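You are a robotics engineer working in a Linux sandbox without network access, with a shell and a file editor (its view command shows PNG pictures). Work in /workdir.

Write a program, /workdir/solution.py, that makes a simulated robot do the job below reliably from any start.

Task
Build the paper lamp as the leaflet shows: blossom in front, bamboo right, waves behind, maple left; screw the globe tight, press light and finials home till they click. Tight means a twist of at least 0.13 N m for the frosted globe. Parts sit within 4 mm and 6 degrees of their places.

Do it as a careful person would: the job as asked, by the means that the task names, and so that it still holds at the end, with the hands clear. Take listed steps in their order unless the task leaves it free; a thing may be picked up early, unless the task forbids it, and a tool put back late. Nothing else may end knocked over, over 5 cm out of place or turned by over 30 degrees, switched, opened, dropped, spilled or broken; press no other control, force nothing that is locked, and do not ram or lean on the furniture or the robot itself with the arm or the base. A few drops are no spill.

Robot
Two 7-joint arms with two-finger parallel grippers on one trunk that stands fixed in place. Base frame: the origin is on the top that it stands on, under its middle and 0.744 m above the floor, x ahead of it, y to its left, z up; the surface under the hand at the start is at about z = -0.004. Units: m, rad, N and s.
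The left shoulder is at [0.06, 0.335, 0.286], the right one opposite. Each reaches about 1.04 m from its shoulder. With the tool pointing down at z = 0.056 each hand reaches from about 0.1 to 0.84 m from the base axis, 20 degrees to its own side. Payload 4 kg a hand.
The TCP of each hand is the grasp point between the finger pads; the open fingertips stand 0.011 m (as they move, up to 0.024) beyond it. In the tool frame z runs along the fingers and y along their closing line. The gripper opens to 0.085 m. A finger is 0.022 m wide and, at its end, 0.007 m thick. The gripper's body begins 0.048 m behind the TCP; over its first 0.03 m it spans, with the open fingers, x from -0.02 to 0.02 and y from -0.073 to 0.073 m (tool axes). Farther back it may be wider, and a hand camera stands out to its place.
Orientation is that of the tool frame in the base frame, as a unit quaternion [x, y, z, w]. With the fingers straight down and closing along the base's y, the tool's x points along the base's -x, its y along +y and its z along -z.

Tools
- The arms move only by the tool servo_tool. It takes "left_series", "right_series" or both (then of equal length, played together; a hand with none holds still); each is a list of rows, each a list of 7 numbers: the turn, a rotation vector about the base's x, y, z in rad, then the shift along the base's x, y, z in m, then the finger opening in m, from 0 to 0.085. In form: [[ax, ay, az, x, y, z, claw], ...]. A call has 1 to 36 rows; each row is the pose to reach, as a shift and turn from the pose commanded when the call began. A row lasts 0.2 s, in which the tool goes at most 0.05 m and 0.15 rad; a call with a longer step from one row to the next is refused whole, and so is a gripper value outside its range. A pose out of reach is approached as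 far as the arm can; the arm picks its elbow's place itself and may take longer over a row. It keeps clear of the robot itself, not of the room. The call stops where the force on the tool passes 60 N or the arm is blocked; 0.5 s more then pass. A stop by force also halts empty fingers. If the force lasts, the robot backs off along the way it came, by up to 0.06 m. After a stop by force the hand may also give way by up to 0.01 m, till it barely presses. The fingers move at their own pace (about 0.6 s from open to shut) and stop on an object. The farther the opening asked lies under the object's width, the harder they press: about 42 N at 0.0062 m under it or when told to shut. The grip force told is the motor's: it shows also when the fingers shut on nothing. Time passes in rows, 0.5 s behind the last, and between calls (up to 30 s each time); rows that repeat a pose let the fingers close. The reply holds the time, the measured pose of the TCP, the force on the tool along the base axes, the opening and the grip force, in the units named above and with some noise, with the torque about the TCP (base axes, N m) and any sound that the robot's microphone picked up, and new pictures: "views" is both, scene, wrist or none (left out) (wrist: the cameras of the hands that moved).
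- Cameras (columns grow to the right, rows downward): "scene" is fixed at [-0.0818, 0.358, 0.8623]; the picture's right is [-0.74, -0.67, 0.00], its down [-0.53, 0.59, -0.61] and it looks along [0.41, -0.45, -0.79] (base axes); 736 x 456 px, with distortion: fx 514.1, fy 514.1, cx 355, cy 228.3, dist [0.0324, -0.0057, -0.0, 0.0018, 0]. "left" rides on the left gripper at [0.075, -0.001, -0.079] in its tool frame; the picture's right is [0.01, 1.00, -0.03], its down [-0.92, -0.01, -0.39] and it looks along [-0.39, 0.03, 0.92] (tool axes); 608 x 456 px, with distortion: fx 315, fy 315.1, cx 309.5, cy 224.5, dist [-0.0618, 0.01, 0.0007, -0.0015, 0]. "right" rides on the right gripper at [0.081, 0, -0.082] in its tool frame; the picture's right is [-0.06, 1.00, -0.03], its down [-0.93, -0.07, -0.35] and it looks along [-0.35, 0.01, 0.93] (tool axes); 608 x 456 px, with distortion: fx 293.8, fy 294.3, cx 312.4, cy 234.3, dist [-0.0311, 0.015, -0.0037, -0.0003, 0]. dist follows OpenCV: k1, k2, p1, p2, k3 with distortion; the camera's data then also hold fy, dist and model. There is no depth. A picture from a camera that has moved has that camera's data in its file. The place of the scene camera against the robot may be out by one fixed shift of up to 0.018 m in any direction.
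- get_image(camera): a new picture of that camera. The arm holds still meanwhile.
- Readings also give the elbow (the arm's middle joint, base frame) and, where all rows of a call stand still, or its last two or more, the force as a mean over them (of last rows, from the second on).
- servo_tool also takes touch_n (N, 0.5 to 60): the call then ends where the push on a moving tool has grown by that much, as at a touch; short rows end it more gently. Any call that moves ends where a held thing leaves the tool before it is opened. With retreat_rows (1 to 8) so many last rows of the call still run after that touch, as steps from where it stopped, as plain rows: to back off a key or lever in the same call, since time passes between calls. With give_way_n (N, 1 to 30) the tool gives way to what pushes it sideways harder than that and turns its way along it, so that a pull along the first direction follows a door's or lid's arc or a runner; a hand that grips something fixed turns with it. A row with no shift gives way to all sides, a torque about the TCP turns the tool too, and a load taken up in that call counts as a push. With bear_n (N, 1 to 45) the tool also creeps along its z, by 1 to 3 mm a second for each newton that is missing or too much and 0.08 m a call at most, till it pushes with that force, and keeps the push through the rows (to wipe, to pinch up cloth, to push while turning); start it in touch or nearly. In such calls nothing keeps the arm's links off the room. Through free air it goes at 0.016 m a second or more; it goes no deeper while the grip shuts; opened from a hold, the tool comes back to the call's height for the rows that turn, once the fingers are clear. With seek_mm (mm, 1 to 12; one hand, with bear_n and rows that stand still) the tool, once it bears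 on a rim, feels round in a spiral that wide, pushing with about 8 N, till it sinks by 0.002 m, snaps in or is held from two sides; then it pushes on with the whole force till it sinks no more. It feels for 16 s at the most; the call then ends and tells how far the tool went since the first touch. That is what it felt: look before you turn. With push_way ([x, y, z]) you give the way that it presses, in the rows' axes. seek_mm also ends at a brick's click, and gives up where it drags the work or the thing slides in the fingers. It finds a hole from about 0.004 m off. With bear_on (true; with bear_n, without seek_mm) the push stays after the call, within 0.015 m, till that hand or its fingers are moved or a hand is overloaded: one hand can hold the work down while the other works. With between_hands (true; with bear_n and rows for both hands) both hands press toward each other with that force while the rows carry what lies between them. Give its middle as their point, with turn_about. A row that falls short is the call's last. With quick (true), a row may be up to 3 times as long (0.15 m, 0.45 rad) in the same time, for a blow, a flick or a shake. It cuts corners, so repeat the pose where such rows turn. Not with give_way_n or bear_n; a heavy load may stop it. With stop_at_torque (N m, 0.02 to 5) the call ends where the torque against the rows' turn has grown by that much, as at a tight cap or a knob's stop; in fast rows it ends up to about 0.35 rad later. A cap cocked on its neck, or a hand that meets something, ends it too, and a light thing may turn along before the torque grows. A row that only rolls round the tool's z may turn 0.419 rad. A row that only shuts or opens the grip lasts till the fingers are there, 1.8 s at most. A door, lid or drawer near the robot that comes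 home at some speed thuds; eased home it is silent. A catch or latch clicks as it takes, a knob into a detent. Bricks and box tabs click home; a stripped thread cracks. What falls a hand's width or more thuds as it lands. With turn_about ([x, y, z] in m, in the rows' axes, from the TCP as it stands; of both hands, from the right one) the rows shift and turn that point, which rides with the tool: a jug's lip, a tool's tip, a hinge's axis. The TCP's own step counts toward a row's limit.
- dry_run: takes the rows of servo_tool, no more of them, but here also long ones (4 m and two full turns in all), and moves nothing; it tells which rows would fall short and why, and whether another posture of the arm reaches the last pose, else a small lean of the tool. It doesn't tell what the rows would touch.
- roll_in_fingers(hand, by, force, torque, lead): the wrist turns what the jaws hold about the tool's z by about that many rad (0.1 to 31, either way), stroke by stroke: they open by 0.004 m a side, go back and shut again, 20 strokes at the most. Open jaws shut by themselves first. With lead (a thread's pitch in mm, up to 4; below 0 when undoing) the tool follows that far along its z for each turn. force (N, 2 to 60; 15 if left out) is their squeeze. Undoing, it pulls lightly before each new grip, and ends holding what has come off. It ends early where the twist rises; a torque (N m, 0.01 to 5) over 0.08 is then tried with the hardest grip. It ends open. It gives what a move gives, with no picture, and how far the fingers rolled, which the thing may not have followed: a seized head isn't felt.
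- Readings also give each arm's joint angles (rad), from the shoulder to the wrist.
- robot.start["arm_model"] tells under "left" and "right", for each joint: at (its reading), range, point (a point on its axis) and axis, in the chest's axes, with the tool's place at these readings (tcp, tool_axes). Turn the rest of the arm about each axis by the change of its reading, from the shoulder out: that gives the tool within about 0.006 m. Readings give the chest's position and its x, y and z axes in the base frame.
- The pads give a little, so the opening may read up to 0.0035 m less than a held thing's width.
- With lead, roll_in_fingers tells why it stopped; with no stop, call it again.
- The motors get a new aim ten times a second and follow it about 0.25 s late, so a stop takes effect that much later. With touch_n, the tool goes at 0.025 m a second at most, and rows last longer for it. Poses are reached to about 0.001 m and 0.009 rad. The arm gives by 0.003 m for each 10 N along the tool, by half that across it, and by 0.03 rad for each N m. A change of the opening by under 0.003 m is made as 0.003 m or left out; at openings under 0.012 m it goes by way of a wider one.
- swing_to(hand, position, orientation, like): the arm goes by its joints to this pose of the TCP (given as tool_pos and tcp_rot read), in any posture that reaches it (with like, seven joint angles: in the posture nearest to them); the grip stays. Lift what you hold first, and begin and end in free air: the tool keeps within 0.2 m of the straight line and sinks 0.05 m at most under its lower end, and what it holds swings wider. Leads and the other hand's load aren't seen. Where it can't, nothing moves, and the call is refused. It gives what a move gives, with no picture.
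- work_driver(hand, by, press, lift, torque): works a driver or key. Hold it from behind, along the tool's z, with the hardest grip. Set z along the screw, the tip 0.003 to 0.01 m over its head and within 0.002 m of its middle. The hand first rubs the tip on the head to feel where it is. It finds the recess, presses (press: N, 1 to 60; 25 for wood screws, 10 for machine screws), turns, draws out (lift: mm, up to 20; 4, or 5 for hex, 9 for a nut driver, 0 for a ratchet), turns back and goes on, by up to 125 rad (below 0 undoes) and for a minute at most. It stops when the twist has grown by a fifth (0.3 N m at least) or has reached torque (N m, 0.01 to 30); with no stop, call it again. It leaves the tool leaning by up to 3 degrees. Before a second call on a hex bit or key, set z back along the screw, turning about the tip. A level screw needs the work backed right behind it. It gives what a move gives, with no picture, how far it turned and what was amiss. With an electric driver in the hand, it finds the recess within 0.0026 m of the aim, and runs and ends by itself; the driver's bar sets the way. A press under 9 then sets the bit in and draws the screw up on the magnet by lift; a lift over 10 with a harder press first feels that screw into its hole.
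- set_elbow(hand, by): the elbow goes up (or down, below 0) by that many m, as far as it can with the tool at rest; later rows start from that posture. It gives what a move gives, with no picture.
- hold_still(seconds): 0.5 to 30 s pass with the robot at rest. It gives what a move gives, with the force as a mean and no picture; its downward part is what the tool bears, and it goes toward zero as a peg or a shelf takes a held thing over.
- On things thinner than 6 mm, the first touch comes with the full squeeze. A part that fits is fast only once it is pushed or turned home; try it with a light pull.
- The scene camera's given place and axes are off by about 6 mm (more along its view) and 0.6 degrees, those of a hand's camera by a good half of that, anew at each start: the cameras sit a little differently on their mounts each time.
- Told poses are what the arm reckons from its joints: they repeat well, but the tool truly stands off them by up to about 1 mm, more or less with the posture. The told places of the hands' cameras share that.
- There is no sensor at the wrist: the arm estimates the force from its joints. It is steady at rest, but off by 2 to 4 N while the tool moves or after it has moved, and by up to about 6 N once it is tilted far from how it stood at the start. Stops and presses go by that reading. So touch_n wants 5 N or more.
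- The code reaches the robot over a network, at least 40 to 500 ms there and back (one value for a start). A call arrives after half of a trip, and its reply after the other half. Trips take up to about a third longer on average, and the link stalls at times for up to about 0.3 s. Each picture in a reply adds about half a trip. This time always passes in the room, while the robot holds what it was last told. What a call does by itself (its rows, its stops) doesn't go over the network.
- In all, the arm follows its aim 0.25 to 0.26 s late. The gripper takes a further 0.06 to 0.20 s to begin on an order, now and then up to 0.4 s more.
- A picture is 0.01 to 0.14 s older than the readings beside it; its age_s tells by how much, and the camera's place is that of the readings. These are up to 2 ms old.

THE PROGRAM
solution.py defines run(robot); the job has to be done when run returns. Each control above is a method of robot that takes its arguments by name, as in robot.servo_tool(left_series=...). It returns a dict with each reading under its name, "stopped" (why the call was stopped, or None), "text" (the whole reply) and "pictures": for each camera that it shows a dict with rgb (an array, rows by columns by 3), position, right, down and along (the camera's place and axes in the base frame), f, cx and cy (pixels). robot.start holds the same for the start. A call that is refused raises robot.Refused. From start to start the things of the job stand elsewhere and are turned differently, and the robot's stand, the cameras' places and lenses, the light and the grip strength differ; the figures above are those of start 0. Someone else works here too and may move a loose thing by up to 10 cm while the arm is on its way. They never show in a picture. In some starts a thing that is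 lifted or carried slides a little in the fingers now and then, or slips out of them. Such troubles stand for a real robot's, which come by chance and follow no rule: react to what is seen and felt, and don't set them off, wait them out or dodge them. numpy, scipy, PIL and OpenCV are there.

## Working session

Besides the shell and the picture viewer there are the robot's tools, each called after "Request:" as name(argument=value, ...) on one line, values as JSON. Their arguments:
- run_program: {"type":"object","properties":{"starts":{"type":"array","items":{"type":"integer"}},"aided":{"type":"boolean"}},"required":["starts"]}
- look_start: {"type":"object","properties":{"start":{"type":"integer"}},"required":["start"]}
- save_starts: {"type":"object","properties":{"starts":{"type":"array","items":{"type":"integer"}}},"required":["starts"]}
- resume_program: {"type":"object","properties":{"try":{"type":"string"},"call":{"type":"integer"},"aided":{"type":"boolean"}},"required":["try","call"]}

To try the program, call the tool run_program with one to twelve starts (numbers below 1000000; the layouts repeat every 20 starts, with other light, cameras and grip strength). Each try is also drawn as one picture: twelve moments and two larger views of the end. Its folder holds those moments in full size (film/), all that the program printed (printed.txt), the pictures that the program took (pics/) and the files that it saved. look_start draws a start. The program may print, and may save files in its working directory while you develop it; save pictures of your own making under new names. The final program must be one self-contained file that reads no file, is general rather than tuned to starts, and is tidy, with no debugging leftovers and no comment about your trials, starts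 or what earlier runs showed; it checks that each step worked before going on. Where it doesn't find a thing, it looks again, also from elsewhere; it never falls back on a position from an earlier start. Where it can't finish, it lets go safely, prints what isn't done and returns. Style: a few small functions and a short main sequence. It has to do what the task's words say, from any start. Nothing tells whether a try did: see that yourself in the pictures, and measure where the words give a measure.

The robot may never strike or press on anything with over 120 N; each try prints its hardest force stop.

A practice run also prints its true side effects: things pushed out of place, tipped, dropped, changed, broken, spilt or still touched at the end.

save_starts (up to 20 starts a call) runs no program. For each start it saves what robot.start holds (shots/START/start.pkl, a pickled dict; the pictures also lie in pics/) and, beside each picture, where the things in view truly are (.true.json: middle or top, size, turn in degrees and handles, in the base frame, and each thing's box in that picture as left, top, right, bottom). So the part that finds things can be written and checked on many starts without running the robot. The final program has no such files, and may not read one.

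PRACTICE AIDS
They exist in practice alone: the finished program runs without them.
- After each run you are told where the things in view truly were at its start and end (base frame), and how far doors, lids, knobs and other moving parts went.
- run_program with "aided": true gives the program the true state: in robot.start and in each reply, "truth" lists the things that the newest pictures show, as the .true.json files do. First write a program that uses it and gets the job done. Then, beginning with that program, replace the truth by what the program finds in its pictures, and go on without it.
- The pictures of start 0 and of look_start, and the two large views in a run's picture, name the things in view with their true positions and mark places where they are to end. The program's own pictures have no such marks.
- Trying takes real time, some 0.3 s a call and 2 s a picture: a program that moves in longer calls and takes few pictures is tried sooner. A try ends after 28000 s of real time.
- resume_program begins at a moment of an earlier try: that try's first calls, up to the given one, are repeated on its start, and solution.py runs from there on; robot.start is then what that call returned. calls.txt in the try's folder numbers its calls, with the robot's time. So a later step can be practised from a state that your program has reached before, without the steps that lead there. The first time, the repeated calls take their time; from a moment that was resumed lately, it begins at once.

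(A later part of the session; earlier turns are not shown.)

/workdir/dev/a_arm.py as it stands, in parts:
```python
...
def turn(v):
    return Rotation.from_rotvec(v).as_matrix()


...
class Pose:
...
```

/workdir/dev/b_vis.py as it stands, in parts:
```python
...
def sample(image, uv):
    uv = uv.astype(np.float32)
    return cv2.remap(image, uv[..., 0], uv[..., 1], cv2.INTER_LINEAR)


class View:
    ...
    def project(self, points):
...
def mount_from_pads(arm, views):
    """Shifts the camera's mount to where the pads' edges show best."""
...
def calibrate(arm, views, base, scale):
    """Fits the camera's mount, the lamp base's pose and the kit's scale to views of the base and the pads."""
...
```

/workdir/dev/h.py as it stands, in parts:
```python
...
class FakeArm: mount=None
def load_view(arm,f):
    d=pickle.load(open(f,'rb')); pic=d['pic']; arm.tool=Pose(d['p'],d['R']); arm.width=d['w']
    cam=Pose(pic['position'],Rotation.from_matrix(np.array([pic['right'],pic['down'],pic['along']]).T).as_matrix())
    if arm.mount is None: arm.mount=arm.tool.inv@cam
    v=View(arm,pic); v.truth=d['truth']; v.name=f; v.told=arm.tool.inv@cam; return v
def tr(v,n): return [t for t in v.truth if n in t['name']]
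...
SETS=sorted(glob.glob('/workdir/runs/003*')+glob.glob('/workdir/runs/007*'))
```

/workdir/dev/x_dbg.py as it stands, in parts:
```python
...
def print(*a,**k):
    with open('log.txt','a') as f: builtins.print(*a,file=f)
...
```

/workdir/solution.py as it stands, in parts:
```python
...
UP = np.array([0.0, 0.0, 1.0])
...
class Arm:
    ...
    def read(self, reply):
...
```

```bash
cd /workdir && cat dev/old_arm_e5.py && cat dev/b_vis.py
```

```text
import cv2
import numpy as np
from scipy import ndimage
from scipy.optimize import least_squares
from scipy.spatial.transform import Rotation

UP = np.array([0.0, 0.0, 1.0])
OPEN = 0.085


def vec(*v):
    return np.array(v, float)


def unit(v):
    return v / (np.linalg.norm(v, axis=-1, keepdims=True) + 1e-12)


def turn(v):
    return Rotation.from_rotvec(v).as_matrix()


def rotvec(R):
    return Rotation.from_matrix(R).as_rotvec()


def wrap(a, period=2 * np.pi):
    return (a + period / 2) % period - period / 2


def arc(a, b):
    """Rotation vector of the shortest turn from direction a to direction b."""
    c = np.cross(a, b)
    return unit(c) * np.arctan2(np.linalg.norm(c), a @ b)


def down(yaw=0.0, lean=(0, 0, 0)):
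    """Tool axes with the fingers down, turned by yaw and then leant."""
    return turn(lean) @ turn(UP * yaw) @ np.diag([-1.0, 1.0, -1.0])


def yaw_and_lean(R):
    lean = arc(-UP, R[:, 2])
    y = turn(-lean) @ R[:, 1]
    return np.arctan2(-y[0], y[1]), lean


class Arm:
    def __init__(self, robot, side):
        self.robot, self.side = robot, side
        self.model = {k: np.array(v) for k, v in robot.start["arm_model"][side].items()}
        self.read(robot.start)
        self.opening = min(OPEN, self.width)

    def read(self, reply):
        get = lambda key: np.array(reply[f"{self.side}_{key}"])
        self.p, self.q = get("tool_pos"), get("joint angles")
        self.R = Rotation.from_quat(get("tcp_rot")).as_matrix()
        self.force, self.moment, self.width = get("ft_force"), get("moment"), float(get("grip_width"))
        self.chest = np.array(reply["chest position"])
        self.reply = reply
        return reply

    def links(self, q):
        """Joint points, joint axes and tool pose for joint angles q."""
        m, R, t, points, axes = self.model, np.eye(3), self.chest, [], []
        for step, point, axis in zip(turn(m["axis"] * (q - m["at"])[:, None]), m["point"], m["axis"]):
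            points.append(R @ point + t)
            axes.append(R @ axis)
            R = R @ step
            t = points[-1] - R @ point
        return np.array(points), np.array(axes), R @ m["tcp"] + t, R @ m["tool_axes"].T

    def follow(self, q, poses):
        """The joint angles that the arm would take along these poses, limits aside."""
        track = []
        for p, R in poses:
            for _ in range(2):
                points, axes, tcp, tool = self.links(q)
                J = np.hstack([np.cross(axes, tcp - points), axes]).T
                q = q + J.T @ np.linalg.solve(J @ J.T + 1e-4 * np.eye(6), np.r_[p - tcp, rotvec(R @ tool.T)])
            track.append(q)
        return np.array(track)

    def path(self, p, R, step=0.04):
        (yaw0, lean0), (yaw1, lean1) = yaw_and_lean(self.R), yaw_and_lean(R)
        ways = []
        short = wrap(yaw1 - yaw0)
        for spin in (short, short - np.copysign(2 * np.pi, short)):
            n = int(max(np.linalg.norm(p - self.p) / step, (abs(spin) + np.linalg.norm(lean1 - lean0)) / 0.145)) + 1
            poses = [(self.p + (p - self.p) * f, down(yaw0 + spin * f, lean0 + (lean1 - lean0) * f))
                     for f in np.arange(1, n + 1) / n]
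            self.pred = self.follow(self.q, poses)[-1]
            ways.append((abs(self.pred[6]), poses))
            if ways[-1][0] < 3.2:
                break
        return min(ways, key=lambda w: w[0])[1]

    def move(self, p=None, R=None, opening=None, step=0.04, hold=0, **options):
        self.opening = self.opening if opening is None else float(opening)
        poses = self.path(self.p if p is None else np.array(p, float), self.R if R is None else R, step)
        poses += poses[-1:] * hold
        for i in range(0, len(poses), 36):
            rows = [np.r_[rotvec(R @ self.R.T), p - self.p, self.opening].tolist() for p, R in poses[i:i + 36]]
            if self.read(self.robot.servo_tool(**{self.side + "_series": rows}, **options))["stopped"]:
                break
        return self.reply["stopped"]

    def still(self, rows=1, opening=None, **options):
        self.opening = self.opening if opening is None else float(opening)
        return self.read(self.robot.servo_tool(**{self.side + "_series": [[0] * 6 + [self.opening]] * rows}, **options))

    def posture(self, p, R, swivel=0.0):
        """Joint angles for a pose with the elbow up, or None where the arm can't take it."""
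        m = self.model
        shoulder, elbow, wrist = m["point"][[1, 3, 5]]
        upper, fore = np.linalg.norm(elbow - shoulder), np.linalg.norm(wrist - elbow)
        to = p - R[:, 2] * np.linalg.norm(m["tcp"] - wrist) - shoulder - self.chest
        far = np.linalg.norm(to)
        bend = np.arccos(np.clip((far**2 - upper**2 - fore**2) / (2 * upper * fore), -1, 1))
        if not 0.3 < bend < m["range"][3, 1] - 0.03:
            return None
        lift = np.arccos(to[2] / far) - np.arcsin(fore * np.sin(bend) / far)
        q = vec(np.arctan2(to[1], to[0]) * m["axis"][0, 2], lift, swivel, bend, 0, np.pi - lift - bend, 0)
        _, _, p0, R0 = self.links(q)
        q[6] += wrap(yaw_and_lean(R)[0] - yaw_and_lean(R0)[0]) * m["axis"][6, 2]
        for _ in range(12):
            points, axes, tcp, tool = self.links(q)
            miss = np.r_[p - tcp, rotvec(R @ tool.T)]
            if np.abs(miss).max() < 1e-4:
                return wrap(q)
            J = np.hstack([np.cross(axes, tcp - points), axes]).T * [1, 1, 0, 1, 1, 1, 1]
            step = J.T @ np.linalg.solve(J @ J.T + 1e-6 * np.eye(6), miss)
            q = q + step * min(1, 0.4 / np.abs(step).max())
        return None

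    def swing(self, p, R):
        for sw in (0, 0.4, -0.4):
            q = self.posture(p, R, sw)
            if q is not None and (np.abs(q) < self.model["range"][:, 1] - 0.03).all():
                break
        self.pred = q
        return self.read(self.robot.swing_to(hand=self.side, position=list(map(float, p)), orientation=Rotation.from_matrix(R).as_quat().tolist(), like=q.tolist()))
import pickle
np.set_printoptions(precision=4, suppress=True, linewidth=200)
def snap(arm,name):
    r=arm.robot.get_image(camera=arm.side); pic=r['pictures'][arm.side]
    pickle.dump(dict(pic=pic,p=arm.p,R=arm.R,w=arm.width,q=arm.q,truth=r.get('truth')),open(name+'.pkl','wb'))
    return r
def things(r,name): return [t for t in r['truth'] if name in t['name']]
def mount(arm):
    if not hasattr(arm,'mnt'):
        pic=arm.robot.get_image(camera=arm.side)['pictures'][arm.side]
        arm.mnt=arm.R.T@np.array([pic['right'],pic['down'],pic['along']]).T, arm.R.T@(pic['position']-arm.p)
    return arm.mnt
def aim(m,target,z,R):
    ax=R@m[0][:,2]; off=R@m[1]; d=(z+off[2]-target[2])/-ax[2]
    return np.array(target)-d*ax-off
def say(arm,tag):
    extra=[l for l in arm.reply['text'].split('\n') if not l.startswith(('left_','right_','chest','time','left joints','right joints'))]
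    print(f"{arm.reply['time']:.0f} {tag}: p{arm.p} w{arm.width:.4f} F{arm.force} M{arm.moment} {extra}")
import builtins
def print(*a,**k):
    with open('log.txt','a') as f: builtins.print(*a,file=f)
def lookat(arm,cam,target):
    m=mount(arm); ax=unit(np.array(target)-cam); rt=unit(np.cross(UP,ax)); dn=np.cross(ax,rt)
    R=np.array([rt,dn,ax]).T@m[0].T
    return cam-R@m[1],R
def run(robot):
    L,R=Arm(robot,'left'),Arm(robot,'right')
    for a in(L,R): a.move([a.p[0],a.p[1],0.38])
    def park(a): 
        g=1 if a is L else -1
        a.move([a.p[0],a.p[1],0.35]); a.swing(vec(0.3,0.55*g,0.4),down(1.5*g))
    park(R)
    for a,sg in((L,1),(R,-1)):
        def go(c,rel,z,name,off=(0,0),swing=False):
            c=np.array(c[:2]); az=np.arctan2(c[1]-0.335*sg,c[0]-0.06); Rt=down(az+sg*rel); p=vec(*c,z)-Rt@vec(*off,0)
            if swing: a.swing(p,Rt)
            else: a.move(p,Rt,hold=1)
            print(name,a.p-p,a.q); return snap(a,a.side[0]+name)
        T=go(vec(0.3,0.05*sg),0.7,0.4,'over',swing=True)
        b=np.array(things(T,'lamp base')[0]['centre'])
        cen=lambda n: np.mean([t['centre'] for t in things(T,n) or things(robot.start,n)],0)
        for i,(rel,z,off) in enumerate(((0.8,0.25,(0.04,0.12)),(2.3,0.25,(0.04,-0.12)),(3.9,0.25,(0.04,0.12)),(5.4,0.25,(0.04,-0.12)))):
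            go(b,rel,z,f'cal{i}',off)
        for i,rel in enumerate((5.2,3.1,1.0)):
            go(b+[0.03,0.23*sg,0],rel,0.30,f'tray{i}',(-0.02,0),swing=i==0)
        for j,n in enumerate(('light','globe','post') if a is L else ('slat','panel')):
            for i,rel in enumerate((1.5,4.6)[::1-2*(j%2)]): go(cen(n),rel,0.24,f'{n}{i}',(0.01,0))
        if a is L: park(a)


# ---------------------------------------------------------------- shapes

def block(size, z, x=0.0, y=0.0):
    """Corners of a box that stands at height z, in mm."""
    return [(x + a * size[0] / 2, y + b * size[1] / 2, z + c * size[2]) for a in (-1, 1) for b in (-1, 1) for c in (0, 1)]


def circle(r, z, x=0.0, y=0.0, n=20):
    a = (np.arange(n) + 0.5) * 2 * np.pi / n
    r = r / np.cos(np.pi / n) ** (1 if n == 4 else 0.5)
    return [(x + r * np.cos(t), y + r * np.sin(t), z) for t in a]


def turned(*profile):
    return [c for r, z in profile for c in circle(r, z)]


class Shape:
    """A part as convex solids and the rims of its holes, with points along all their edges."""

    def __init__(self, scale, solids, rims=(), spacing=0.003):
        self.planes, self.corners, rows = [], [], []

        def edge(a, b, n1, n2, rim):
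            n = max(1, round(length(b - a) / spacing))
            rows.extend(np.r_[a + (b - a) * f, unit(b - a), n1, n2, rim] for f in (np.arange(n) + 0.5) / n)

        for corners in solids:
            hull = ConvexHull(np.array(corners) * scale / 1000)
            self.corners.append(hull.points)
            self.planes.append(np.unique(hull.equations.round(7), axis=0))
            for i, neighbours in enumerate(hull.neighbors):
                for k, j in enumerate(neighbours):
                    n1, n2 = hull.equations[[i, j], :3]
                    if i < j and n1 @ n2 < 0.9999:
                        edge(*hull.points[np.delete(hull.simplices[i], k)], n1, n2, 0)
        for rim in rims:
            rim = np.array(rim) * scale / 1000
            for a, b in zip(rim, np.roll(rim, -1, 0)):
                edge(a, b, UP, np.cross(UP, unit(b - a)), 1)
        rows = np.array(rows)
        self.points, self.along, self.n1, self.n2 = np.split(rows[:, :12], 4, axis=1)
        self.rim = rows[:, 12] > 0

    def first_hit(self, eye, rays):
        """How far each ray from the eye goes before it meets the shape."""
        first = np.full(len(rays), np.inf)
        for planes in self.planes:
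            slope = rays @ planes[:, :3].T
            t = -(planes[:, :3] @ eye + planes[:, 3]) / np.where(np.abs(slope) < 1e-9, 1e-9, slope)
            enter, leave = np.where(slope < -1e-9, t, 0).max(1), np.where(slope >= -1e-9, t, np.inf).min(1)
            first = np.where(enter < leave, np.minimum(first, enter), first)
        return first

    def outline(self, eye):
        """The edge points that show as an outline from the eye, their outward ways, and which lie outermost."""
        ray = unit(self.points - eye)
        f1, f2 = (self.n1 * ray).sum(1), (self.n2 * ray).sum(1)
        keep = np.where(self.rim, f1 < 0, f1 * f2 < 0)
        points, ray, rim = self.points[keep], ray[keep], self.rim[keep]
        out = np.cross(ray, self.along[keep])
        slant = length(out)
        out = unit(out) * np.sign((out * (self.n2[keep] + self.n1[keep] * ~rim[:, None])).sum(1))[:, None]
        beside = points + np.where(rim[:, None], UP, out) * 0.0006 - eye
        behind = self.first_hit(eye, unit(beside)) - length(beside)
        keep = (behind > np.where(rim, 0, 0.004)) & (slant > 0.2)
        return points[keep], out[keep], (np.isinf(behind) | rim)[keep]


CORNERS = [(1, -1), (1, 1), (-1, -1), (-1, 1)]


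def base_shape(scale):
    holes = [circle(9.5, 30, 50 * a, 50 * b, n=4) for a, b in CORNERS] + [circle(18.55, 30, n=36)]
    shape = Shape(scale, [block((137.8, 137.8, 30), 0)], holes + [circle(68.9, 30, n=4)[::-1]])
    shape.n2[~shape.rim] = shape.n1[~shape.rim]
    return shape


# ---------------------------------------------------------------- seeing

def sample(image, uv):
    uv = uv.astype(np.float32)
    return cv2.remap(image, uv[..., 0], uv[..., 1], cv2.INTER_LINEAR)


class View:
    """A picture of a hand camera, in linear light."""

    def __init__(self, arm, picture):
        self.arm, self.tool, self.width, self.lens = arm, arm.tool, arm.width, picture
        self.image = cv2.GaussianBlur((picture["rgb"] / np.float32(255)) ** 2.2, (0, 0), 0.7) + 0.001
        self.clear = np.pad(np.ones(np.subtract(self.image.shape[:2], 8), np.float32), 4)
        tip, gap = fingertip(self.width), self.width / 2
        levels = [(0.0125, gap - 0.001, gap + 0.012, tip + 0.001), (0.0125, gap - 0.001, gap + 0.018, tip - 0.034),
                  (0.021, gap, gap + 0.034, tip - 0.04), (0.021, 0.008, 0.075, -0.06), (0.03, -0.01, 0.075, -0.061),
                  (0.05, -0.01, 0.075, -0.07)]
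        for side, pair in itertools.product((-1, 1), zip(levels, levels[1:])):
            corners = [(a * x, side * y, z) for x, *ys, z in pair for y in ys for a in (-1, 1)]
            self.paint(self.clear, self.tool(corners), 0)

    @property
    def camera(self):
        return self.tool @ self.arm.mount

    def project(self, points):
        local = self.camera.inv(points)
        x, y = np.moveaxis(local[..., :2] / np.maximum(local[..., 2:], 0.005), -1, 0)
        k1, k2, p1, p2, k3 = self.lens["dist"]
        r = np.minimum(x * x + y * y, 2.5)
        gain = 1 + r * (k1 + r * (k2 + r * k3)) + 2 * (p1 * y + p2 * x)
        return np.stack([self.lens["f"] * (x * gain + p2 * r) + self.lens["cx"] - 0.5,
                         self.lens["fy"] * (y * gain + p1 * r) + self.lens["cy"] - 0.5], -1)

    def paint(self, image, corners, value):
        cv2.fillConvexPoly(image, cv2.convexHull((self.project(corners) * 8).astype(np.int32)), value, shift=3)

    def across(self, points, out, steps):
        """Pixel size at each point, and the picture places along its outward way."""
        pixel = self.camera.inv(points)[:, 2] / self.lens["f"]
        return pixel, self.project(points[:, None] + (out * pixel[:, None])[:, None] * steps[:, None])

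    def edges(self, points, out, reach, inside=None):
        """How many pixels outward of each point its edge lies, how plain that edge is, and the pixel's size."""
        steps = np.arange(-reach - 3, reach + 3.1, 0.5)
        pixel, uv = self.across(points, out, steps)
        colour = sample(self.image, uv)
        slope = length(colour[:, 6:-4] - colour[:, 4:-6])
        left, peak, right = slope[:, :-2], slope[:, 1:-1], slope[:, 2:]
        plain = length(np.sqrt(colour[:, 9:-3]) - np.sqrt(colour[:, 3:-9]))
        plain = plain / (plain + 0.05) * ((peak >= left) & (peak > right))
        if inside is not None:
            plain = plain * inside(uv)
        best = np.arange(len(points)), np.argmax(plain * np.exp(-0.5 * (steps[6:-6] / reach)**2), 1)
        fine = (left - right)[best] / np.minimum((left - 2 * peak + right)[best], -1e-9)
        return steps[6:-6][best[1]] + 0.25 * np.clip(fine, -1, 1), plain[best], pixel

    def shows(self, points):
        return sample(self.clear, self.project(points)[None])[0] > 0.99


def twist_rows(pose, points, out):
    """How a small shift and turn of a pose move its points along their outward ways."""
    out = out @ pose.R
    return np.hstack([out, np.cross(pose.inv(points), out)])


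def robust_step(rows, misses, weights, spread, sofar, reach):
    """Least squares that discounts outliers; spread is how far each unknown may stray in all."""
    rows, step = rows * spread, np.zeros(len(spread))
    for _ in range(6):
        w = weights / (1 + ((misses - rows @ step) / (reach / 3))**2)
        step = np.linalg.solve((rows.T * w) @ rows + np.eye(len(step)), (rows.T * w) @ misses - sofar / (spread + 1e-12))
    return step * spread


def pad_edges(view):
    """Points on the sharp edges of the open finger pads, and the ways across them."""
    tip, gap, rows = fingertip(view.width), view.width / 2, []
    for side, f in itertools.product((-1, 1), np.linspace(0, 1, 8)):
        z = tip - 0.01 - 0.022 * f
        rows += [(0.014 * f - 0.007, side * gap, tip, *X), (-0.011, side * gap, z, *UP),
                 (0.011, side * (gap + 0.00164), z, *UP), (0.011, side * (gap + 0.00665), z, *UP),
                 (0.011, side * (gap + 0.0026 + 0.003 * f), tip - 0.0374, *Y)]
    points, along = np.split(np.array(rows), 2, axis=1)
    return view.tool(points), unit(np.cross(points - view.arm.mount.p, along)) @ view.tool.R.T


def mount_from_pads(arm, views):
    """Shifts the camera's mount to where the pads' edges show best."""
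    for step in (0.0012, 0.0004):
        shifts = np.array(list(itertools.product(range(-8, 9), range(-8, 9), range(-12, 13, 2)))) * step
        shifts, score = shifts @ turn(arc(UP, -unit(arm.mount.p))).T, 0
        for view in views:
            points, out = pad_edges(view)
            points = points - (shifts @ view.tool.R.T)[:, None]
            a, b = (np.log(sample(view.image, view.project(points + out * d)).sum(-1) + 0.003) for d in (-0.0007, 0.0007))
            score = score + np.minimum(np.abs(a - b), 0.8).sum(1)
        arm.mount = arm.mount + shifts[np.argmax(score)]


def calibrate(arm, views, base, scale):
    """Fits the camera's mount, the lamp base's pose and the kit's scale to views of the base and the pads."""
    spread, sofar = np.r_[[0.005] * 3, [0.01] * 3, [0.02] * 3, 0, 0, 0.2, 0.1], np.zeros(13)
    for reach in (8, 8, 6, 4, 3, 2, 1.5, 1.5):
        shape, found = base_shape(scale), []
        for view in views:
            local, out, _ = shape.outline(base.inv(view.camera.p))
            seen = view.shows(base(local))
            points, out = base(local[seen]), out[seen] @ base.R.T
            growth = (out * (points - base(UP * 0.03 * scale))).sum(1)
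            for points, out, own in ((points, out, np.c_[twist_rows(base, points, out), growth]), (*pad_edges(view), 0)):
                miss, plain, pixel = view.edges(points, out, reach if np.ndim(own) else 2)
                rows = np.c_[-twist_rows(view.camera, points, out), own + np.zeros((len(out), 7))] / pixel[:, None]
                found.append((rows, miss, plain))
        rows, miss, plain = map(np.concatenate, zip(*found))
        step = robust_step(rows, miss, plain, spread, sofar, reach)
        sofar += step
        arm.mount, base = arm.mount.nudged(step), base.nudged(step[6:]) + -UP * 0.03 * scale * step[12]
        scale *= 1 + step[12]
    return base, scale, np.mean((np.abs(miss) < 0.7) & (plain > 0.2))
```

```bash
cd /workdir && cat dev/h.py dev/x_dbg.py dev/mont.py dev/crop.py dev/e5.py dev/e4.py
```

```text
# offline harness
import sys,pickle,glob,os,time
sys.path.insert(0,'/workdir/dev')
for _f in sorted(glob.glob('/workdir/dev/[a-g]_*.py')): exec(compile(open(_f).read(),_f,'exec'))
from mont import mont
np.set_printoptions(precision=2, suppress=True, linewidth=200)
class FakeArm: mount=None
def load_view(arm,f):
    d=pickle.load(open(f,'rb')); pic=d['pic']; arm.tool=Pose(d['p'],d['R']); arm.width=d['w']
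    cam=Pose(pic['position'],Rotation.from_matrix(np.array([pic['right'],pic['down'],pic['along']]).T).as_matrix())
    if arm.mount is None: arm.mount=arm.tool.inv@cam
    v=View(arm,pic); v.truth=d['truth']; v.name=f; v.told=arm.tool.inv@cam; return v
def tr(v,n): return [t for t in v.truth if n in t['name']]
def calibrated(d,side,redo=False):
    arm=FakeArm(); c=f'{d}/{side}_cal.cache'
    if os.path.exists(c) and not redo:
        m,b,s,q=pickle.load(open(c,'rb')); arm.mount=Pose(*m); return arm,Pose(*b),s,q
    vs=[load_view(arm,f) for f in sorted(glob.glob(f'{d}/{side}cal*.pkl')+glob.glob(f'{d}/{side}over.pkl'))]
    t=tr(vs[-1],'lamp base')[0]; mount_from_pads(arm,vs)
    b,s,q=calibrate(arm,vs,Pose([*t['centre'][:2],-0.004],turn(UP*wrap(np.radians(t['yaw']+2),np.pi/2))),t['size'][0]/.138*1.02)
    pickle.dump(((arm.mount.p,arm.mount.R),(b.p,b.R),s,q),open(c,'wb')); return arm,b,s,q
def overlay(v,items,centre=None,size=0.08,out=400):
    if centre is None: z=1; o=np.zeros(2); im=v.lens['rgb'][...,::-1]
    else:
        h=size/2*v.lens['f']/v.camera.inv(centre)[2]; o=v.project(centre)-h; z=out/2/h
        im=cv2.warpAffine(v.lens['rgb'][...,::-1].copy(),np.c_[np.eye(2)*z,-o*z],(out,out),flags=cv2.INTER_CUBIC)
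    im=(255*(im/255.)**.7).astype(np.uint8).copy()
    for sh,pose,*col in items:
        P,_,outer=sh.outline(pose.inv(v.camera.p))
        for u,k in zip((v.project(pose(P))-o)*z,outer): cv2.circle(im,(int(u[0]*8),int(u[1]*8)),8 if centre is not None else 4,col[0] if col else (0,255,0) if k else (255,255,0),-1,cv2.LINE_AA,3)
    return im
SETS=sorted(glob.glob('/workdir/runs/003*')+glob.glob('/workdir/runs/007*'))
import pickle
np.set_printoptions(precision=4, suppress=True, linewidth=200)
def snap(arm,name):
    r=arm.robot.get_image(camera=arm.side); pic=r['pictures'][arm.side]
    pickle.dump(dict(pic=pic,p=arm.p,R=arm.R,w=arm.width,q=arm.q,truth=r.get('truth')),open(name+'.pkl','wb'))
    return r
def things(r,name): return [t for t in r['truth'] if name in t['name']]
def mount(arm):
    if not hasattr(arm,'mnt'):
        pic=arm.robot.get_image(camera=arm.side)['pictures'][arm.side]
        arm.mnt=arm.R.T@np.array([pic['right'],pic['down'],pic['along']]).T, arm.R.T@(pic['position']-arm.p)
    return arm.mnt
def aim(m,target,z,R):
    ax=R@m[0][:,2]; off=R@m[1]; d=(z+off[2]-target[2])/-ax[2]
    return np.array(target)-d*ax-off
def say(arm,tag):
    extra=[l for l in arm.reply['text'].split('\n') if not l.startswith(('left_','right_','chest','time','left joints','right joints'))]
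    print(f"{arm.reply['time']:.0f} {tag}: p{arm.p} w{arm.width:.4f} F{arm.force} M{arm.moment} {extra}")
import builtins
def print(*a,**k):
    with open('log.txt','a') as f: builtins.print(*a,file=f)
def lookat(arm,cam,target):
    m=mount(arm); ax=unit(np.array(target)-cam); rt=unit(np.cross(UP,ax)); dn=np.cross(ax,rt)
    R=np.array([rt,dn,ax]).T@m[0].T
    return cam-R@m[1],R
import sys,pickle,cv2,numpy as np
def load(f):
    if f.endswith('.pkl'): return pickle.load(open(f,'rb'))['pic']['rgb'][...,::-1].copy()
    return cv2.imread(f)
def mont(ims,cols,out,scale=1):
    h=max(i.shape[0] for i in ims); w=max(i.shape[1] for i in ims)
    ims=[cv2.copyMakeBorder(i,0,h-i.shape[0],0,w-i.shape[1],0) for i in ims]
    while len(ims)%cols: ims.append(np.zeros_like(ims[0]))
    m=np.vstack([np.hstack(ims[i:i+cols]) for i in range(0,len(ims),cols)])
    if scale!=1: m=cv2.resize(m,None,fx=scale,fy=scale,interpolation=cv2.INTER_CUBIC if scale>1 else cv2.INTER_AREA)
    cv2.imwrite(out,m,[cv2.IMWRITE_JPEG_QUALITY,92])
if __name__=='__main__':
    cols=int(sys.argv[1]); scale=float(sys.argv[2]); fs=sys.argv[3:]
    ims=[load(f) for f in fs]
    if scale<0: ims=[i[::-1,::-1].copy() for i in ims]; scale=-scale
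    for i,f in zip(ims,fs): cv2.putText(i,f.split('/')[-1],(3,14),0,0.5,(0,255,255),1)
    mont(ims,cols,'/workdir/v/m.jpg',scale)
import sys; sys.path.insert(0,'/workdir/dev')
from mont import *
# usage: crop.py cols size outsize file:x:y[:r] ...   (r = coordinates in the 180-degree turned picture)
cols,size,out=map(int,sys.argv[1:4]); ims=[]
for a in sys.argv[4:]:
    p=a.split(':'); im=load(p[0])
    if len(p)>3: im=im[::-1,::-1]
    x,y=int(p[1]),int(p[2]); im=cv2.copyMakeBorder(im,size,size,size,size,0)
    c=im[y+size//2:y+size//2+size,x+size//2:x+size//2+size]
    c=(255*(c/255.)**0.65).astype(np.uint8)
    ims.append(cv2.resize(c,(out,out),interpolation=cv2.INTER_CUBIC))
mont(ims,cols,'/workdir/v/m.jpg')
def run(robot):
    L,R=Arm(robot,'left'),Arm(robot,'right')
    for a in(L,R): a.move([a.p[0],a.p[1],0.38])
    def park(a): 
        g=1 if a is L else -1
        a.move([a.p[0],a.p[1],0.35]); a.swing(vec(0.3,0.55*g,0.4),down(1.5*g))
    park(R)
    for a,sg in((L,1),(R,-1)):
        def go(c,rel,z,name,off=(0,0),swing=False):
            c=np.array(c[:2]); az=np.arctan2(c[1]-0.335*sg,c[0]-0.06); Rt=down(az+sg*rel); p=vec(*c,z)-Rt@vec(*off,0)
            if swing: a.swing(p,Rt)
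            else: a.move(p,Rt,hold=1)
            print(name,a.p-p,a.q); return snap(a,a.side[0]+name)
        T=go(vec(0.3,0.05*sg),0.7,0.4,'over',swing=True)
        b=np.array(things(T,'lamp base')[0]['centre'])
        cen=lambda n: np.mean([t['centre'] for t in things(T,n) or things(robot.start,n)],0)
        for i,(rel,z,off) in enumerate(((0.8,0.25,(0.04,0.12)),(2.3,0.25,(0.04,-0.12)),(3.9,0.25,(0.04,0.12)),(5.4,0.25,(0.04,-0.12)))):
            go(b,rel,z,f'cal{i}',off)
        for i,rel in enumerate((5.2,3.1,1.0)):
            go(b+[0.03,0.23*sg,0],rel,0.30,f'tray{i}',(-0.02,0),swing=i==0)
        for j,n in enumerate(('light','globe','post') if a is L else ('slat','panel')):
            for i,rel in enumerate((1.5,4.6)[::1-2*(j%2)]): go(cen(n),rel,0.24,f'{n}{i}',(0.01,0))
        if a is L: park(a)
def run(robot):
    L,R=Arm(robot,'left'),Arm(robot,'right'); T=robot.start
    c=lambda n,i=0: np.array(things(T,n)[i]['centre'])
    for a in(L,R): a.move([a.p[0],a.p[1],0.38])
    tb=things(T,'lamp base')[0]; b=c('lamp base'); b[2]=tb['foot_top_z'][1]; dz=b[2]-0.026; by=wrap(np.radians(tb['yaw']),np.pi/2)
    def up(a,z): a.move([a.p[0],a.p[1],z])
    def park(a): 
        g=1 if a is L else -1
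        up(a,0.35); a.swing(vec(0.3,0.55*g,0.4),down(1.5*g))
    def st(a,tag,n):
        r=snap(a,f'{a.reply["time"]:04.0f}{tag}'); print('   ',[(t['centre'],t['yaw'],t['tilt']) for t in things(r,n)+things(r,'base')])
    def pick(a,p,Rt,w,z,n):
        a.move(vec(p[0],p[1],0.27),Rt); 
        a.move(p+[0,0,0.06],Rt,w,hold=1); st(a,'pre',n)
        a.move(p,Rt,step=0.02); a.move(p,Rt); a.still(2,0.0); say(a,'shut '+n); a.move(p+[0,0,0.03],Rt,step=0.01); up(a,z); say(a,'lifted'); st(a,'held',n)
    def place(a,p,Rt,depth,n):
        a.move([p[0],p[1],a.p[2]],Rt); a.move(p,Rt); a.move(p,Rt,hold=2); say(a,'over'); st(a,'over',n)
        a.move(p-[0,0,depth],Rt,touch_n=7,step=0.004); say(a,'touch'); st(a,'touch',n)
    park(L)
    if T['pictures']['left']['f']==315.0:
        p=c('light'); p[2]=0.046
        pick(R,p,down(-1.57+0.22),0.06,0.25,'light')
        place(R,b+[0,0,0.05],down(-1.57),0.024,'light')
        R.still(2,0.06); up(R,0.11); st(R,'rel','light'); R.still(2,0.0); R.move(b+[0,0,0.04],down(-1.57),touch_n=7,step=0.004); say(R,'touch')
        for f in (10,20,30,42):
            R.still(5,bear_n=f); say(R,f'bear{f}')
        up(R,0.27); st(R,'pressed','light')
        p=c('globe'); p[2]=0.032
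        pick(R,p,down(-1.57+0.22),0.06,0.25,'globe')
        place(R,b+[0,0,0.075],down(-1.57),0.03,'globe')
        for i in range(2):
            R.read(robot.roll_in_fingers(hand='right',by=20,lead=1.5,torque=0.2)); say(R,'roll'); st(R,'roll','globe');st(R,'roll','light'); print(R.reply['text'])
            if R.reply['stopped']: break
        return
    park(R); Rb=turn(UP*by)
    L.swing(vec(0.33,0.12,0.3),down(0.3))
    for i,(sx,sy) in zip((3,2,1,0),((1,-1),(1,1),(-1,-1),(-1,1))):
        t=things(T,'post')[i]; p=np.array(t['centre']); p[2]=t['foot_top_z'][0]+0.135; y=wrap(np.radians(t['yaw']),np.pi/2)
        pick(L,p,down(y),0.035,0.34,'post')
        place(L,b+Rb@vec(sx,sy,0)*0.0496+[0,0,0.14],down(by),0.035,'post')
        L.still(2,0.035); up(L,0.27); st(L,'rel','post')
    park(L); R.swing(vec(0.33,-0.3,0.3),down(-1.4))
    for n,idx,zg in(('slat',(0,1,2,3),0.036),('panel',(0,1,2,3),0.104)):
      for i,k in zip(idx,(2,3,0,1)):
        t=things(T,n)[i]; p=np.array(t['centre']); p[2]=t['foot_top_z'][0]+zg; y=wrap(np.radians(t['yaw'])+1.57,np.pi)-1.57
        pick(R,p,down(y),0.02,0.2+zg,n)
        d=turn(UP*(by+k*np.pi/2))[:,0]
        place(R,b+d*0.0496+[0,0,0.135+zg],down(by+(-1.57 if k%2==0 else -3.14)),0.06 if n=='slat' else 0.12,n)
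        R.still(2,0.02); say(R,'open'); up(R,0.27); say(R,'up'); st(R,'rel',n)
    park(R); L.swing(vec(0.33,0.25,0.3),down(1.8))
    t=things(T,'frame')[0]; p=np.array(t['centre']); p[2]=t['foot_top_z'][0]+0.045; y=np.radians(t['yaw'])
    pick(L,p,down(y),0.04,0.26,'frame')
    place(L,b+[0,0,0.2],down(by+1.57),0.04,'frame')
    L.still(2,0.04); up(L,0.3); st(L,'rel','frame')
```

View /workdir/start0/pics/000_scene.png

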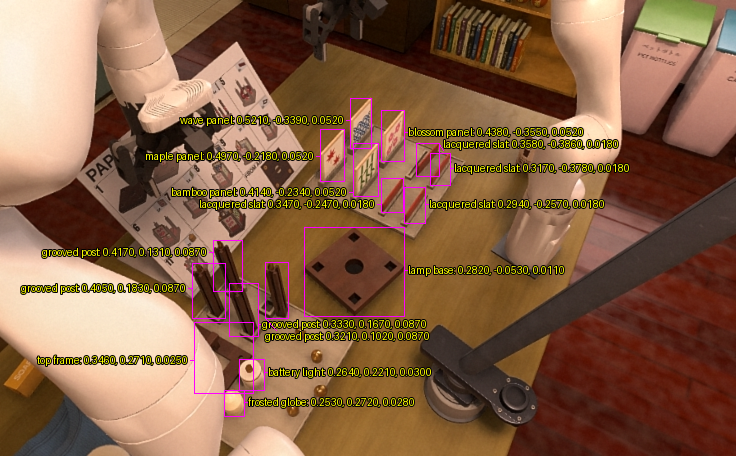

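```bash
cd /workdir && python3 dev/mont.py 3 -0.8 runs/007_start104/l{over,cal0,cal2,tray0,tray1,tray2,light0,globe1,post0}.pkl && ls runs/002_start0 runs/006_start20 runs/006_start0
```

```text
runs/002_start0:
base.pkl
base2.pkl
calls.txt
film
film.png
frame.pkl
leaf0.pkl
leaf1.pkl
leaf2.pkl
leaf3.pkl
leaf4.pkl
leaf5.pkl
light.pkl
light2.pkl
pan.pkl
pics
post.pkl
post2.pkl
printed.txt
slats.pkl
slats2.pkl
solution.py
up.pkl
up2.pkl

runs/006_start0:
0012pre.pkl
0019held.pkl
0024over.pkl
0026touch.pkl
0029rel.pkl
0040pressed.pkl
0044pre.pkl
0051held.pkl
0056over.pkl
0058touch.pkl
0130roll.pkl
calls.txt
film
film.png
log.txt
pics
printed.txt
solution.py

runs/006_start20:
0018pre.pkl
0024held.pkl
0029over.pkl
0032touch.pkl
0035rel.pkl
0038pre.pkl
0044held.pkl
0049over.pkl
0052touch.pkl
0055rel.pkl
0059pre.pkl
0067held.pkl
0073over.pkl
0076touch.pkl
0079rel.pkl
0083pre.pkl
0090held.pkl
0096over.pkl
0098touch.pkl
0102rel.pkl
0114pre.pkl
0121held.pkl
0127over.pkl
0131touch.pkl
0133rel.pkl
0137pre.pkl
0144held.pkl
0149over.pkl
0153touch.pkl
0156rel.pkl
0162pre.pkl
0168held.pkl
0173over.pkl
0176touch.pkl
0179rel.pkl
0183pre.pkl
0190held.pkl
0195over.pkl
0199touch.pkl
0202rel.pkl
0207pre.pkl
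0214held.pkl
0219over.pkl
0225touch.pkl
0228rel.pkl
0233pre.pkl
0240held.pkl
0245over.pkl
0251touch.pkl
0254rel.pkl
0258pre.pkl
0266held.pkl
0271over.pkl
0272touch.pkl
0275rel.pkl
0279pre.pkl
0286held.pkl
0291over.pkl
0297touch.pkl
0300rel.pkl
0320pre.pkl
0326held.pkl
0331over.pkl
0333touch.pkl
0336rel.pkl
calls.txt
film
film.png
log.txt
pics
printed.txt
solution.py
```

View /workdir/v/m.jpg

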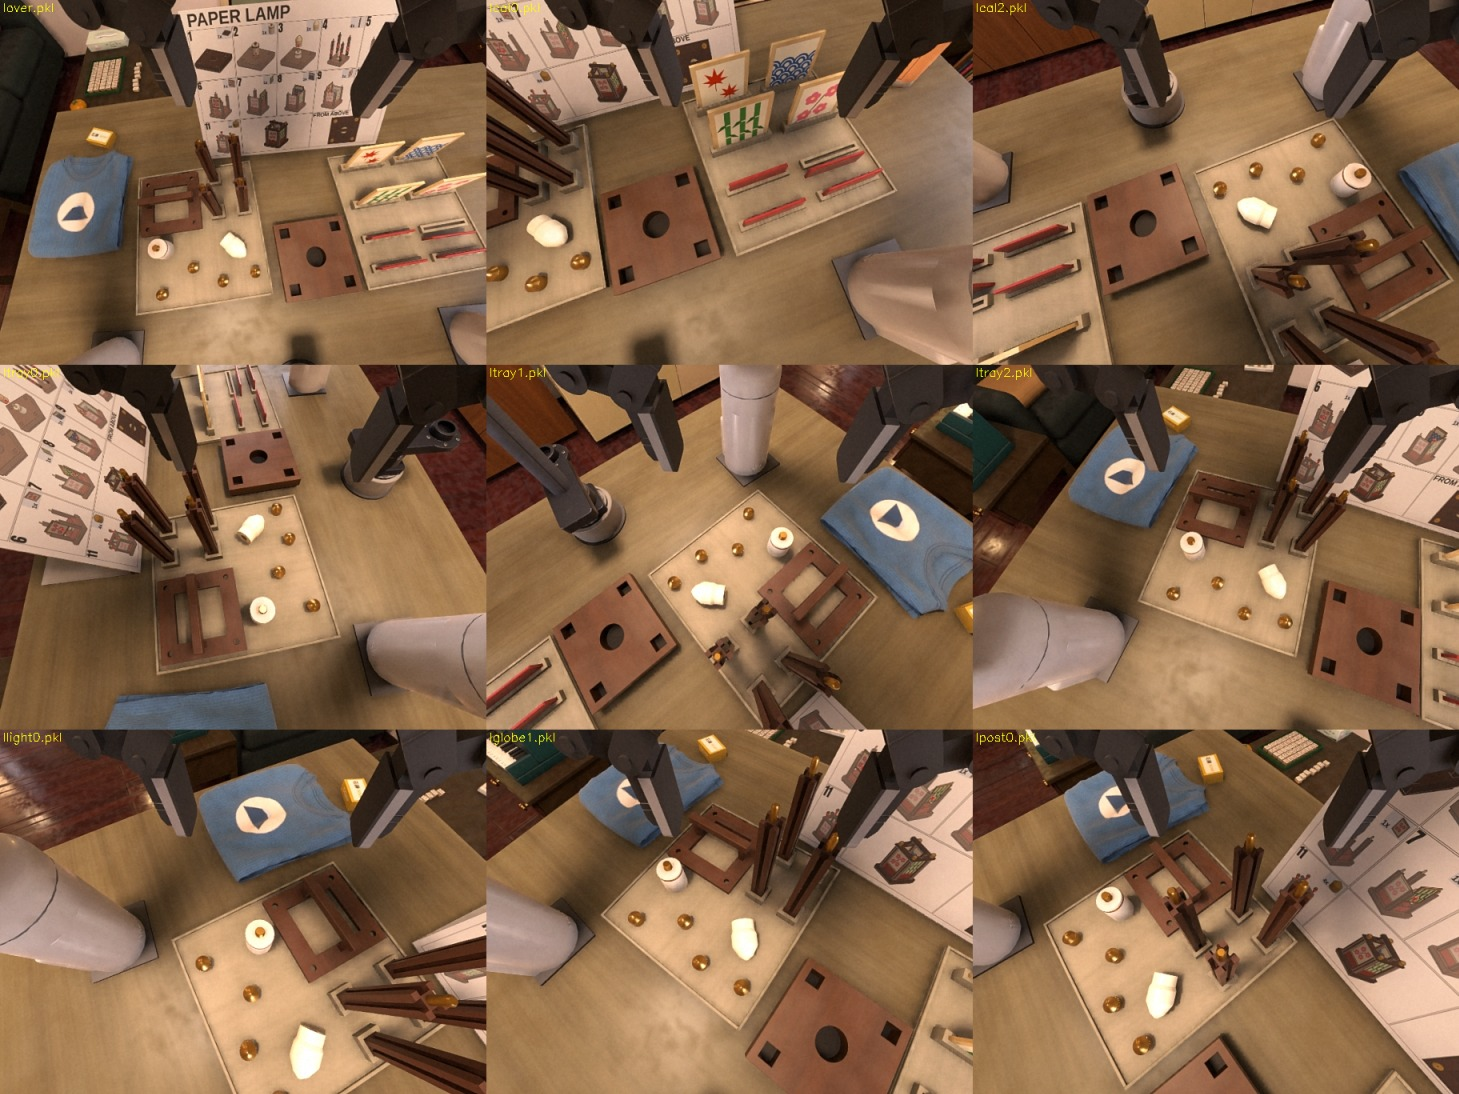

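```bash
cd /workdir && cat >> dev/b_vis.py <<'EOF'


def ground(middle, half, cell, z):
    """A level grid of points."""
    x, y = (m + np.arange(-round(h / cell), round(h / cell) + 1) * cell for m, h in zip(middle, half))
    return np.stack(np.meshgrid(x, y, [z], indexing="ij"), -1)[:, :, 0]


def spot_base(view):
    """Match, rough pose and scale of the lamp base, from its five dark holes."""
    grid = ground((0.32, 0), (0.3, 0.45), 0.002, 0.026)
    image = np.log(sample(view.image[..., 0].copy(), view.project(grid)) + 0.01)
    image += np.random.default_rng(0).normal(0, 0.1, image.shape).astype(np.float32)
    found = []
    for yaw, scale in itertools.product(np.arange(-0.78, 0.78, 0.08), (0.92, 1, 1.08)):
        x, y, _ = np.moveaxis(np.abs(ground((0, 0), (0.1, 0.1), 0.002, 0) @ turn(UP * yaw)) / scale, -1, 0)
        wood = (np.hypot(x, y) > 0.0185) & (np.maximum(abs(x - 0.05), abs(y - 0.05)) > 0.0095)
        match = cv2.matchTemplate(image, np.float32(wood), cv2.TM_CCOEFF_NORMED, mask=np.float32(np.maximum(x, y) < 0.064))
        _, best, _, (j, i) = cv2.minMaxLoc(match)
        found.append((best, Pose(grid[i + 50, j + 50] - UP * 0.03, turn(UP * yaw)), scale))
    return max(found, key=lambda f: f[0])
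EOF
cat > /tmp/t1.py <<'EOF'
exec(open('/workdir/dev/h.py').read())
for d in SETS:
    for side in 'lr':
        arm=FakeArm(); v=load_view(arm,f'{d}/{side}over.pkl'); t=tr(v,'lamp base')[0]
        t0=time.time(); mount_from_pads(arm,[v]); m,b,s=spot_base(v); t1=time.time()-t0
        vs=[v]+[load_view(arm,f) for f in sorted(glob.glob(f'{d}/{side}cal*.pkl'))]
        e0=(b.p[:2]-t['centre'][:2])*1000
        arm.mount=v.told; mount_from_pads(arm,vs)
        b2,s2,q=calibrate(arm,vs,b,s)
        print(d[-8:],side,f'{m:.2f} {t1:.1f}s',e0,s,'->',(b2.p[:2]-t['centre'][:2])*1000,f"{(b2.p[2]-t['foot_top_z'][0])*1000:.1f} z={t['foot_top_z'][0]} {s2:.3f} q{q:.2f}")
EOF
python3 /tmp/t1.py
```

```text
3_start0 l 0.90 0.8s [-2. -1.] 1 -> [-0.16 -0.36] -0.0 z=-0.004 0.989 q0.95
3_start0 r 0.86 0.8s [ 0. -3.] 1 -> [-0.09 -0.77] -0.4 z=-0.004 0.993 q0.93
3_start1 l 0.89 0.8s [-1.  0.] 0.92 -> [0.06 0.39] 1.4 z=-0.007 0.945 q0.96
3_start1 r 0.88 0.8s [-1.  2.] 0.92 -> [0.33 0.78] 1.9 z=-0.007 0.946 q0.95
3_start2 l 0.86 0.8s [ 3. -1.] 0.92 -> [-0.4  0.4] 0.9 z=-0.005 0.950 q0.97
3_start2 r 0.85 0.8s [ 1. -1.] 0.92 -> [-0.42  0.53] -1.0 z=-0.005 0.955 q0.92
3_start3 l 0.87 0.8s [ 5. -2.] 1.08 -> [-0.45  0.46] 1.2 z=0.0 1.055 q0.96
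3_start3 r 0.88 0.8s [1. 2.] 1.08 -> [ 0.04 -0.65] 0.5 z=0.0 1.057 q0.96
start101 l 0.88 0.8s [1. 2.] 0.92 -> [ 0.88 -0.36] -0.2 z=-0.007 0.951 q0.93
start101 r 0.90 0.8s [-1. -2.] 0.92 -> [0.04 0.51] 0.7 z=-0.007 0.948 q0.95
start102 l 0.87 0.8s [-1.  1.] 0.92 -> [-0.92  0.73] 0.6 z=-0.005 0.949 q0.94
start102 r 0.85 0.8s [-1.  5.] 0.92 -> [-0.37  0.93] 0.4 z=-0.005 0.950 q0.93
start104 l 0.81 0.8s [-1. -2.] 1 -> [-0.06 -0.34] 0.9 z=-0.004 1.036 q0.97
start104 r 0.82 0.8s [-3. -2.] 1.08 -> [-1.56 -1.82] 2.4 z=-0.004 1.034 q0.95
start105 l 0.88 0.8s [-2. -3.] 1 -> [-0.46  0.07] -0.2 z=-0.004 0.995 q0.94
start105 r 0.88 0.8s [-2. -1.] 1 -> [-0.09 -0.31] 0.1 z=-0.004 0.994 q0.96
start106 l 0.87 0.8s [0. 1.] 1 -> [-0.18  0.7 ] 1.8 z=-0.005 0.988 q0.94
start106 r 0.88 0.8s [0. 1.] 1 -> [-0.35 -0.23] 0.9 z=-0.005 0.991 q0.93
start107 l 0.89 0.8s [-1.  1.] 0.92 -> [0.54 0.23] 0.0 z=-0.005 0.935 q0.95
start107 r 0.90 0.8s [1. 1.] 0.92 -> [-0.09  0.6 ] 0.1 z=-0.005 0.936 q0.96
start108 l 0.87 0.8s [-4.  2.] 0.92 -> [-0.14  0.06] 0.4 z=-0.008 0.934 q0.93
start108 r 0.85 0.8s [0. 0.] 0.92 -> [-0.16  0.32] 1.0 z=-0.008 0.934 q0.90
start109 l 0.93 0.8s [-2.  4.] 0.92 -> [-0.44  0.97] 0.4 z=-0.01 0.940 q0.93
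start109 r 0.91 0.8s [ 2. -0.] 0.92 -> [0.02 0.68] 0.5 z=-0.01 0.943 q0.92
start110 l 0.87 0.8s [-1. -2.] 1.08 -> [0.11 0.23] 1.0 z=-0.001 1.079 q0.96
start110 r 0.86 0.8s [-3.  0.] 1.08 -> [ 0.34 -0.3 ] 0.7 z=-0.001 1.081 q0.93
start111 l 0.88 0.7s [-2. -1.] 0.92 -> [-0.3   0.36] -0.6 z=-0.003 0.949 q0.93
start111 r 0.88 0.8s [-2. -3.] 0.92 -> [-0.32 -0.01] 0.2 z=-0.003 0.947 q0.98
start113 l 0.86 0.8s [2. 0.] 1.08 -> [ 0.28 -0.38] 0.1 z=-0.003 1.047 q0.94
start113 r 0.82 0.7s [-2. -2.] 1.08 -> [-0.71 -1.98] 0.2 z=-0.003 1.047 q0.90
start114 l 0.84 0.8s [0. 1.] 1 -> [1.04 0.6 ] 0.3 z=-0.007 0.982 q0.90
start114 r 0.84 0.8s [-2. -3.] 1 -> [ 0.17 -0.21] -0.2 z=-0.007 0.984 q0.92
```

```bash
cd /workdir && python3 dev/mont.py 2 -1.1 runs/002_start0/{light,light2,post,frame}.pkl
```

```text
(no output)
```

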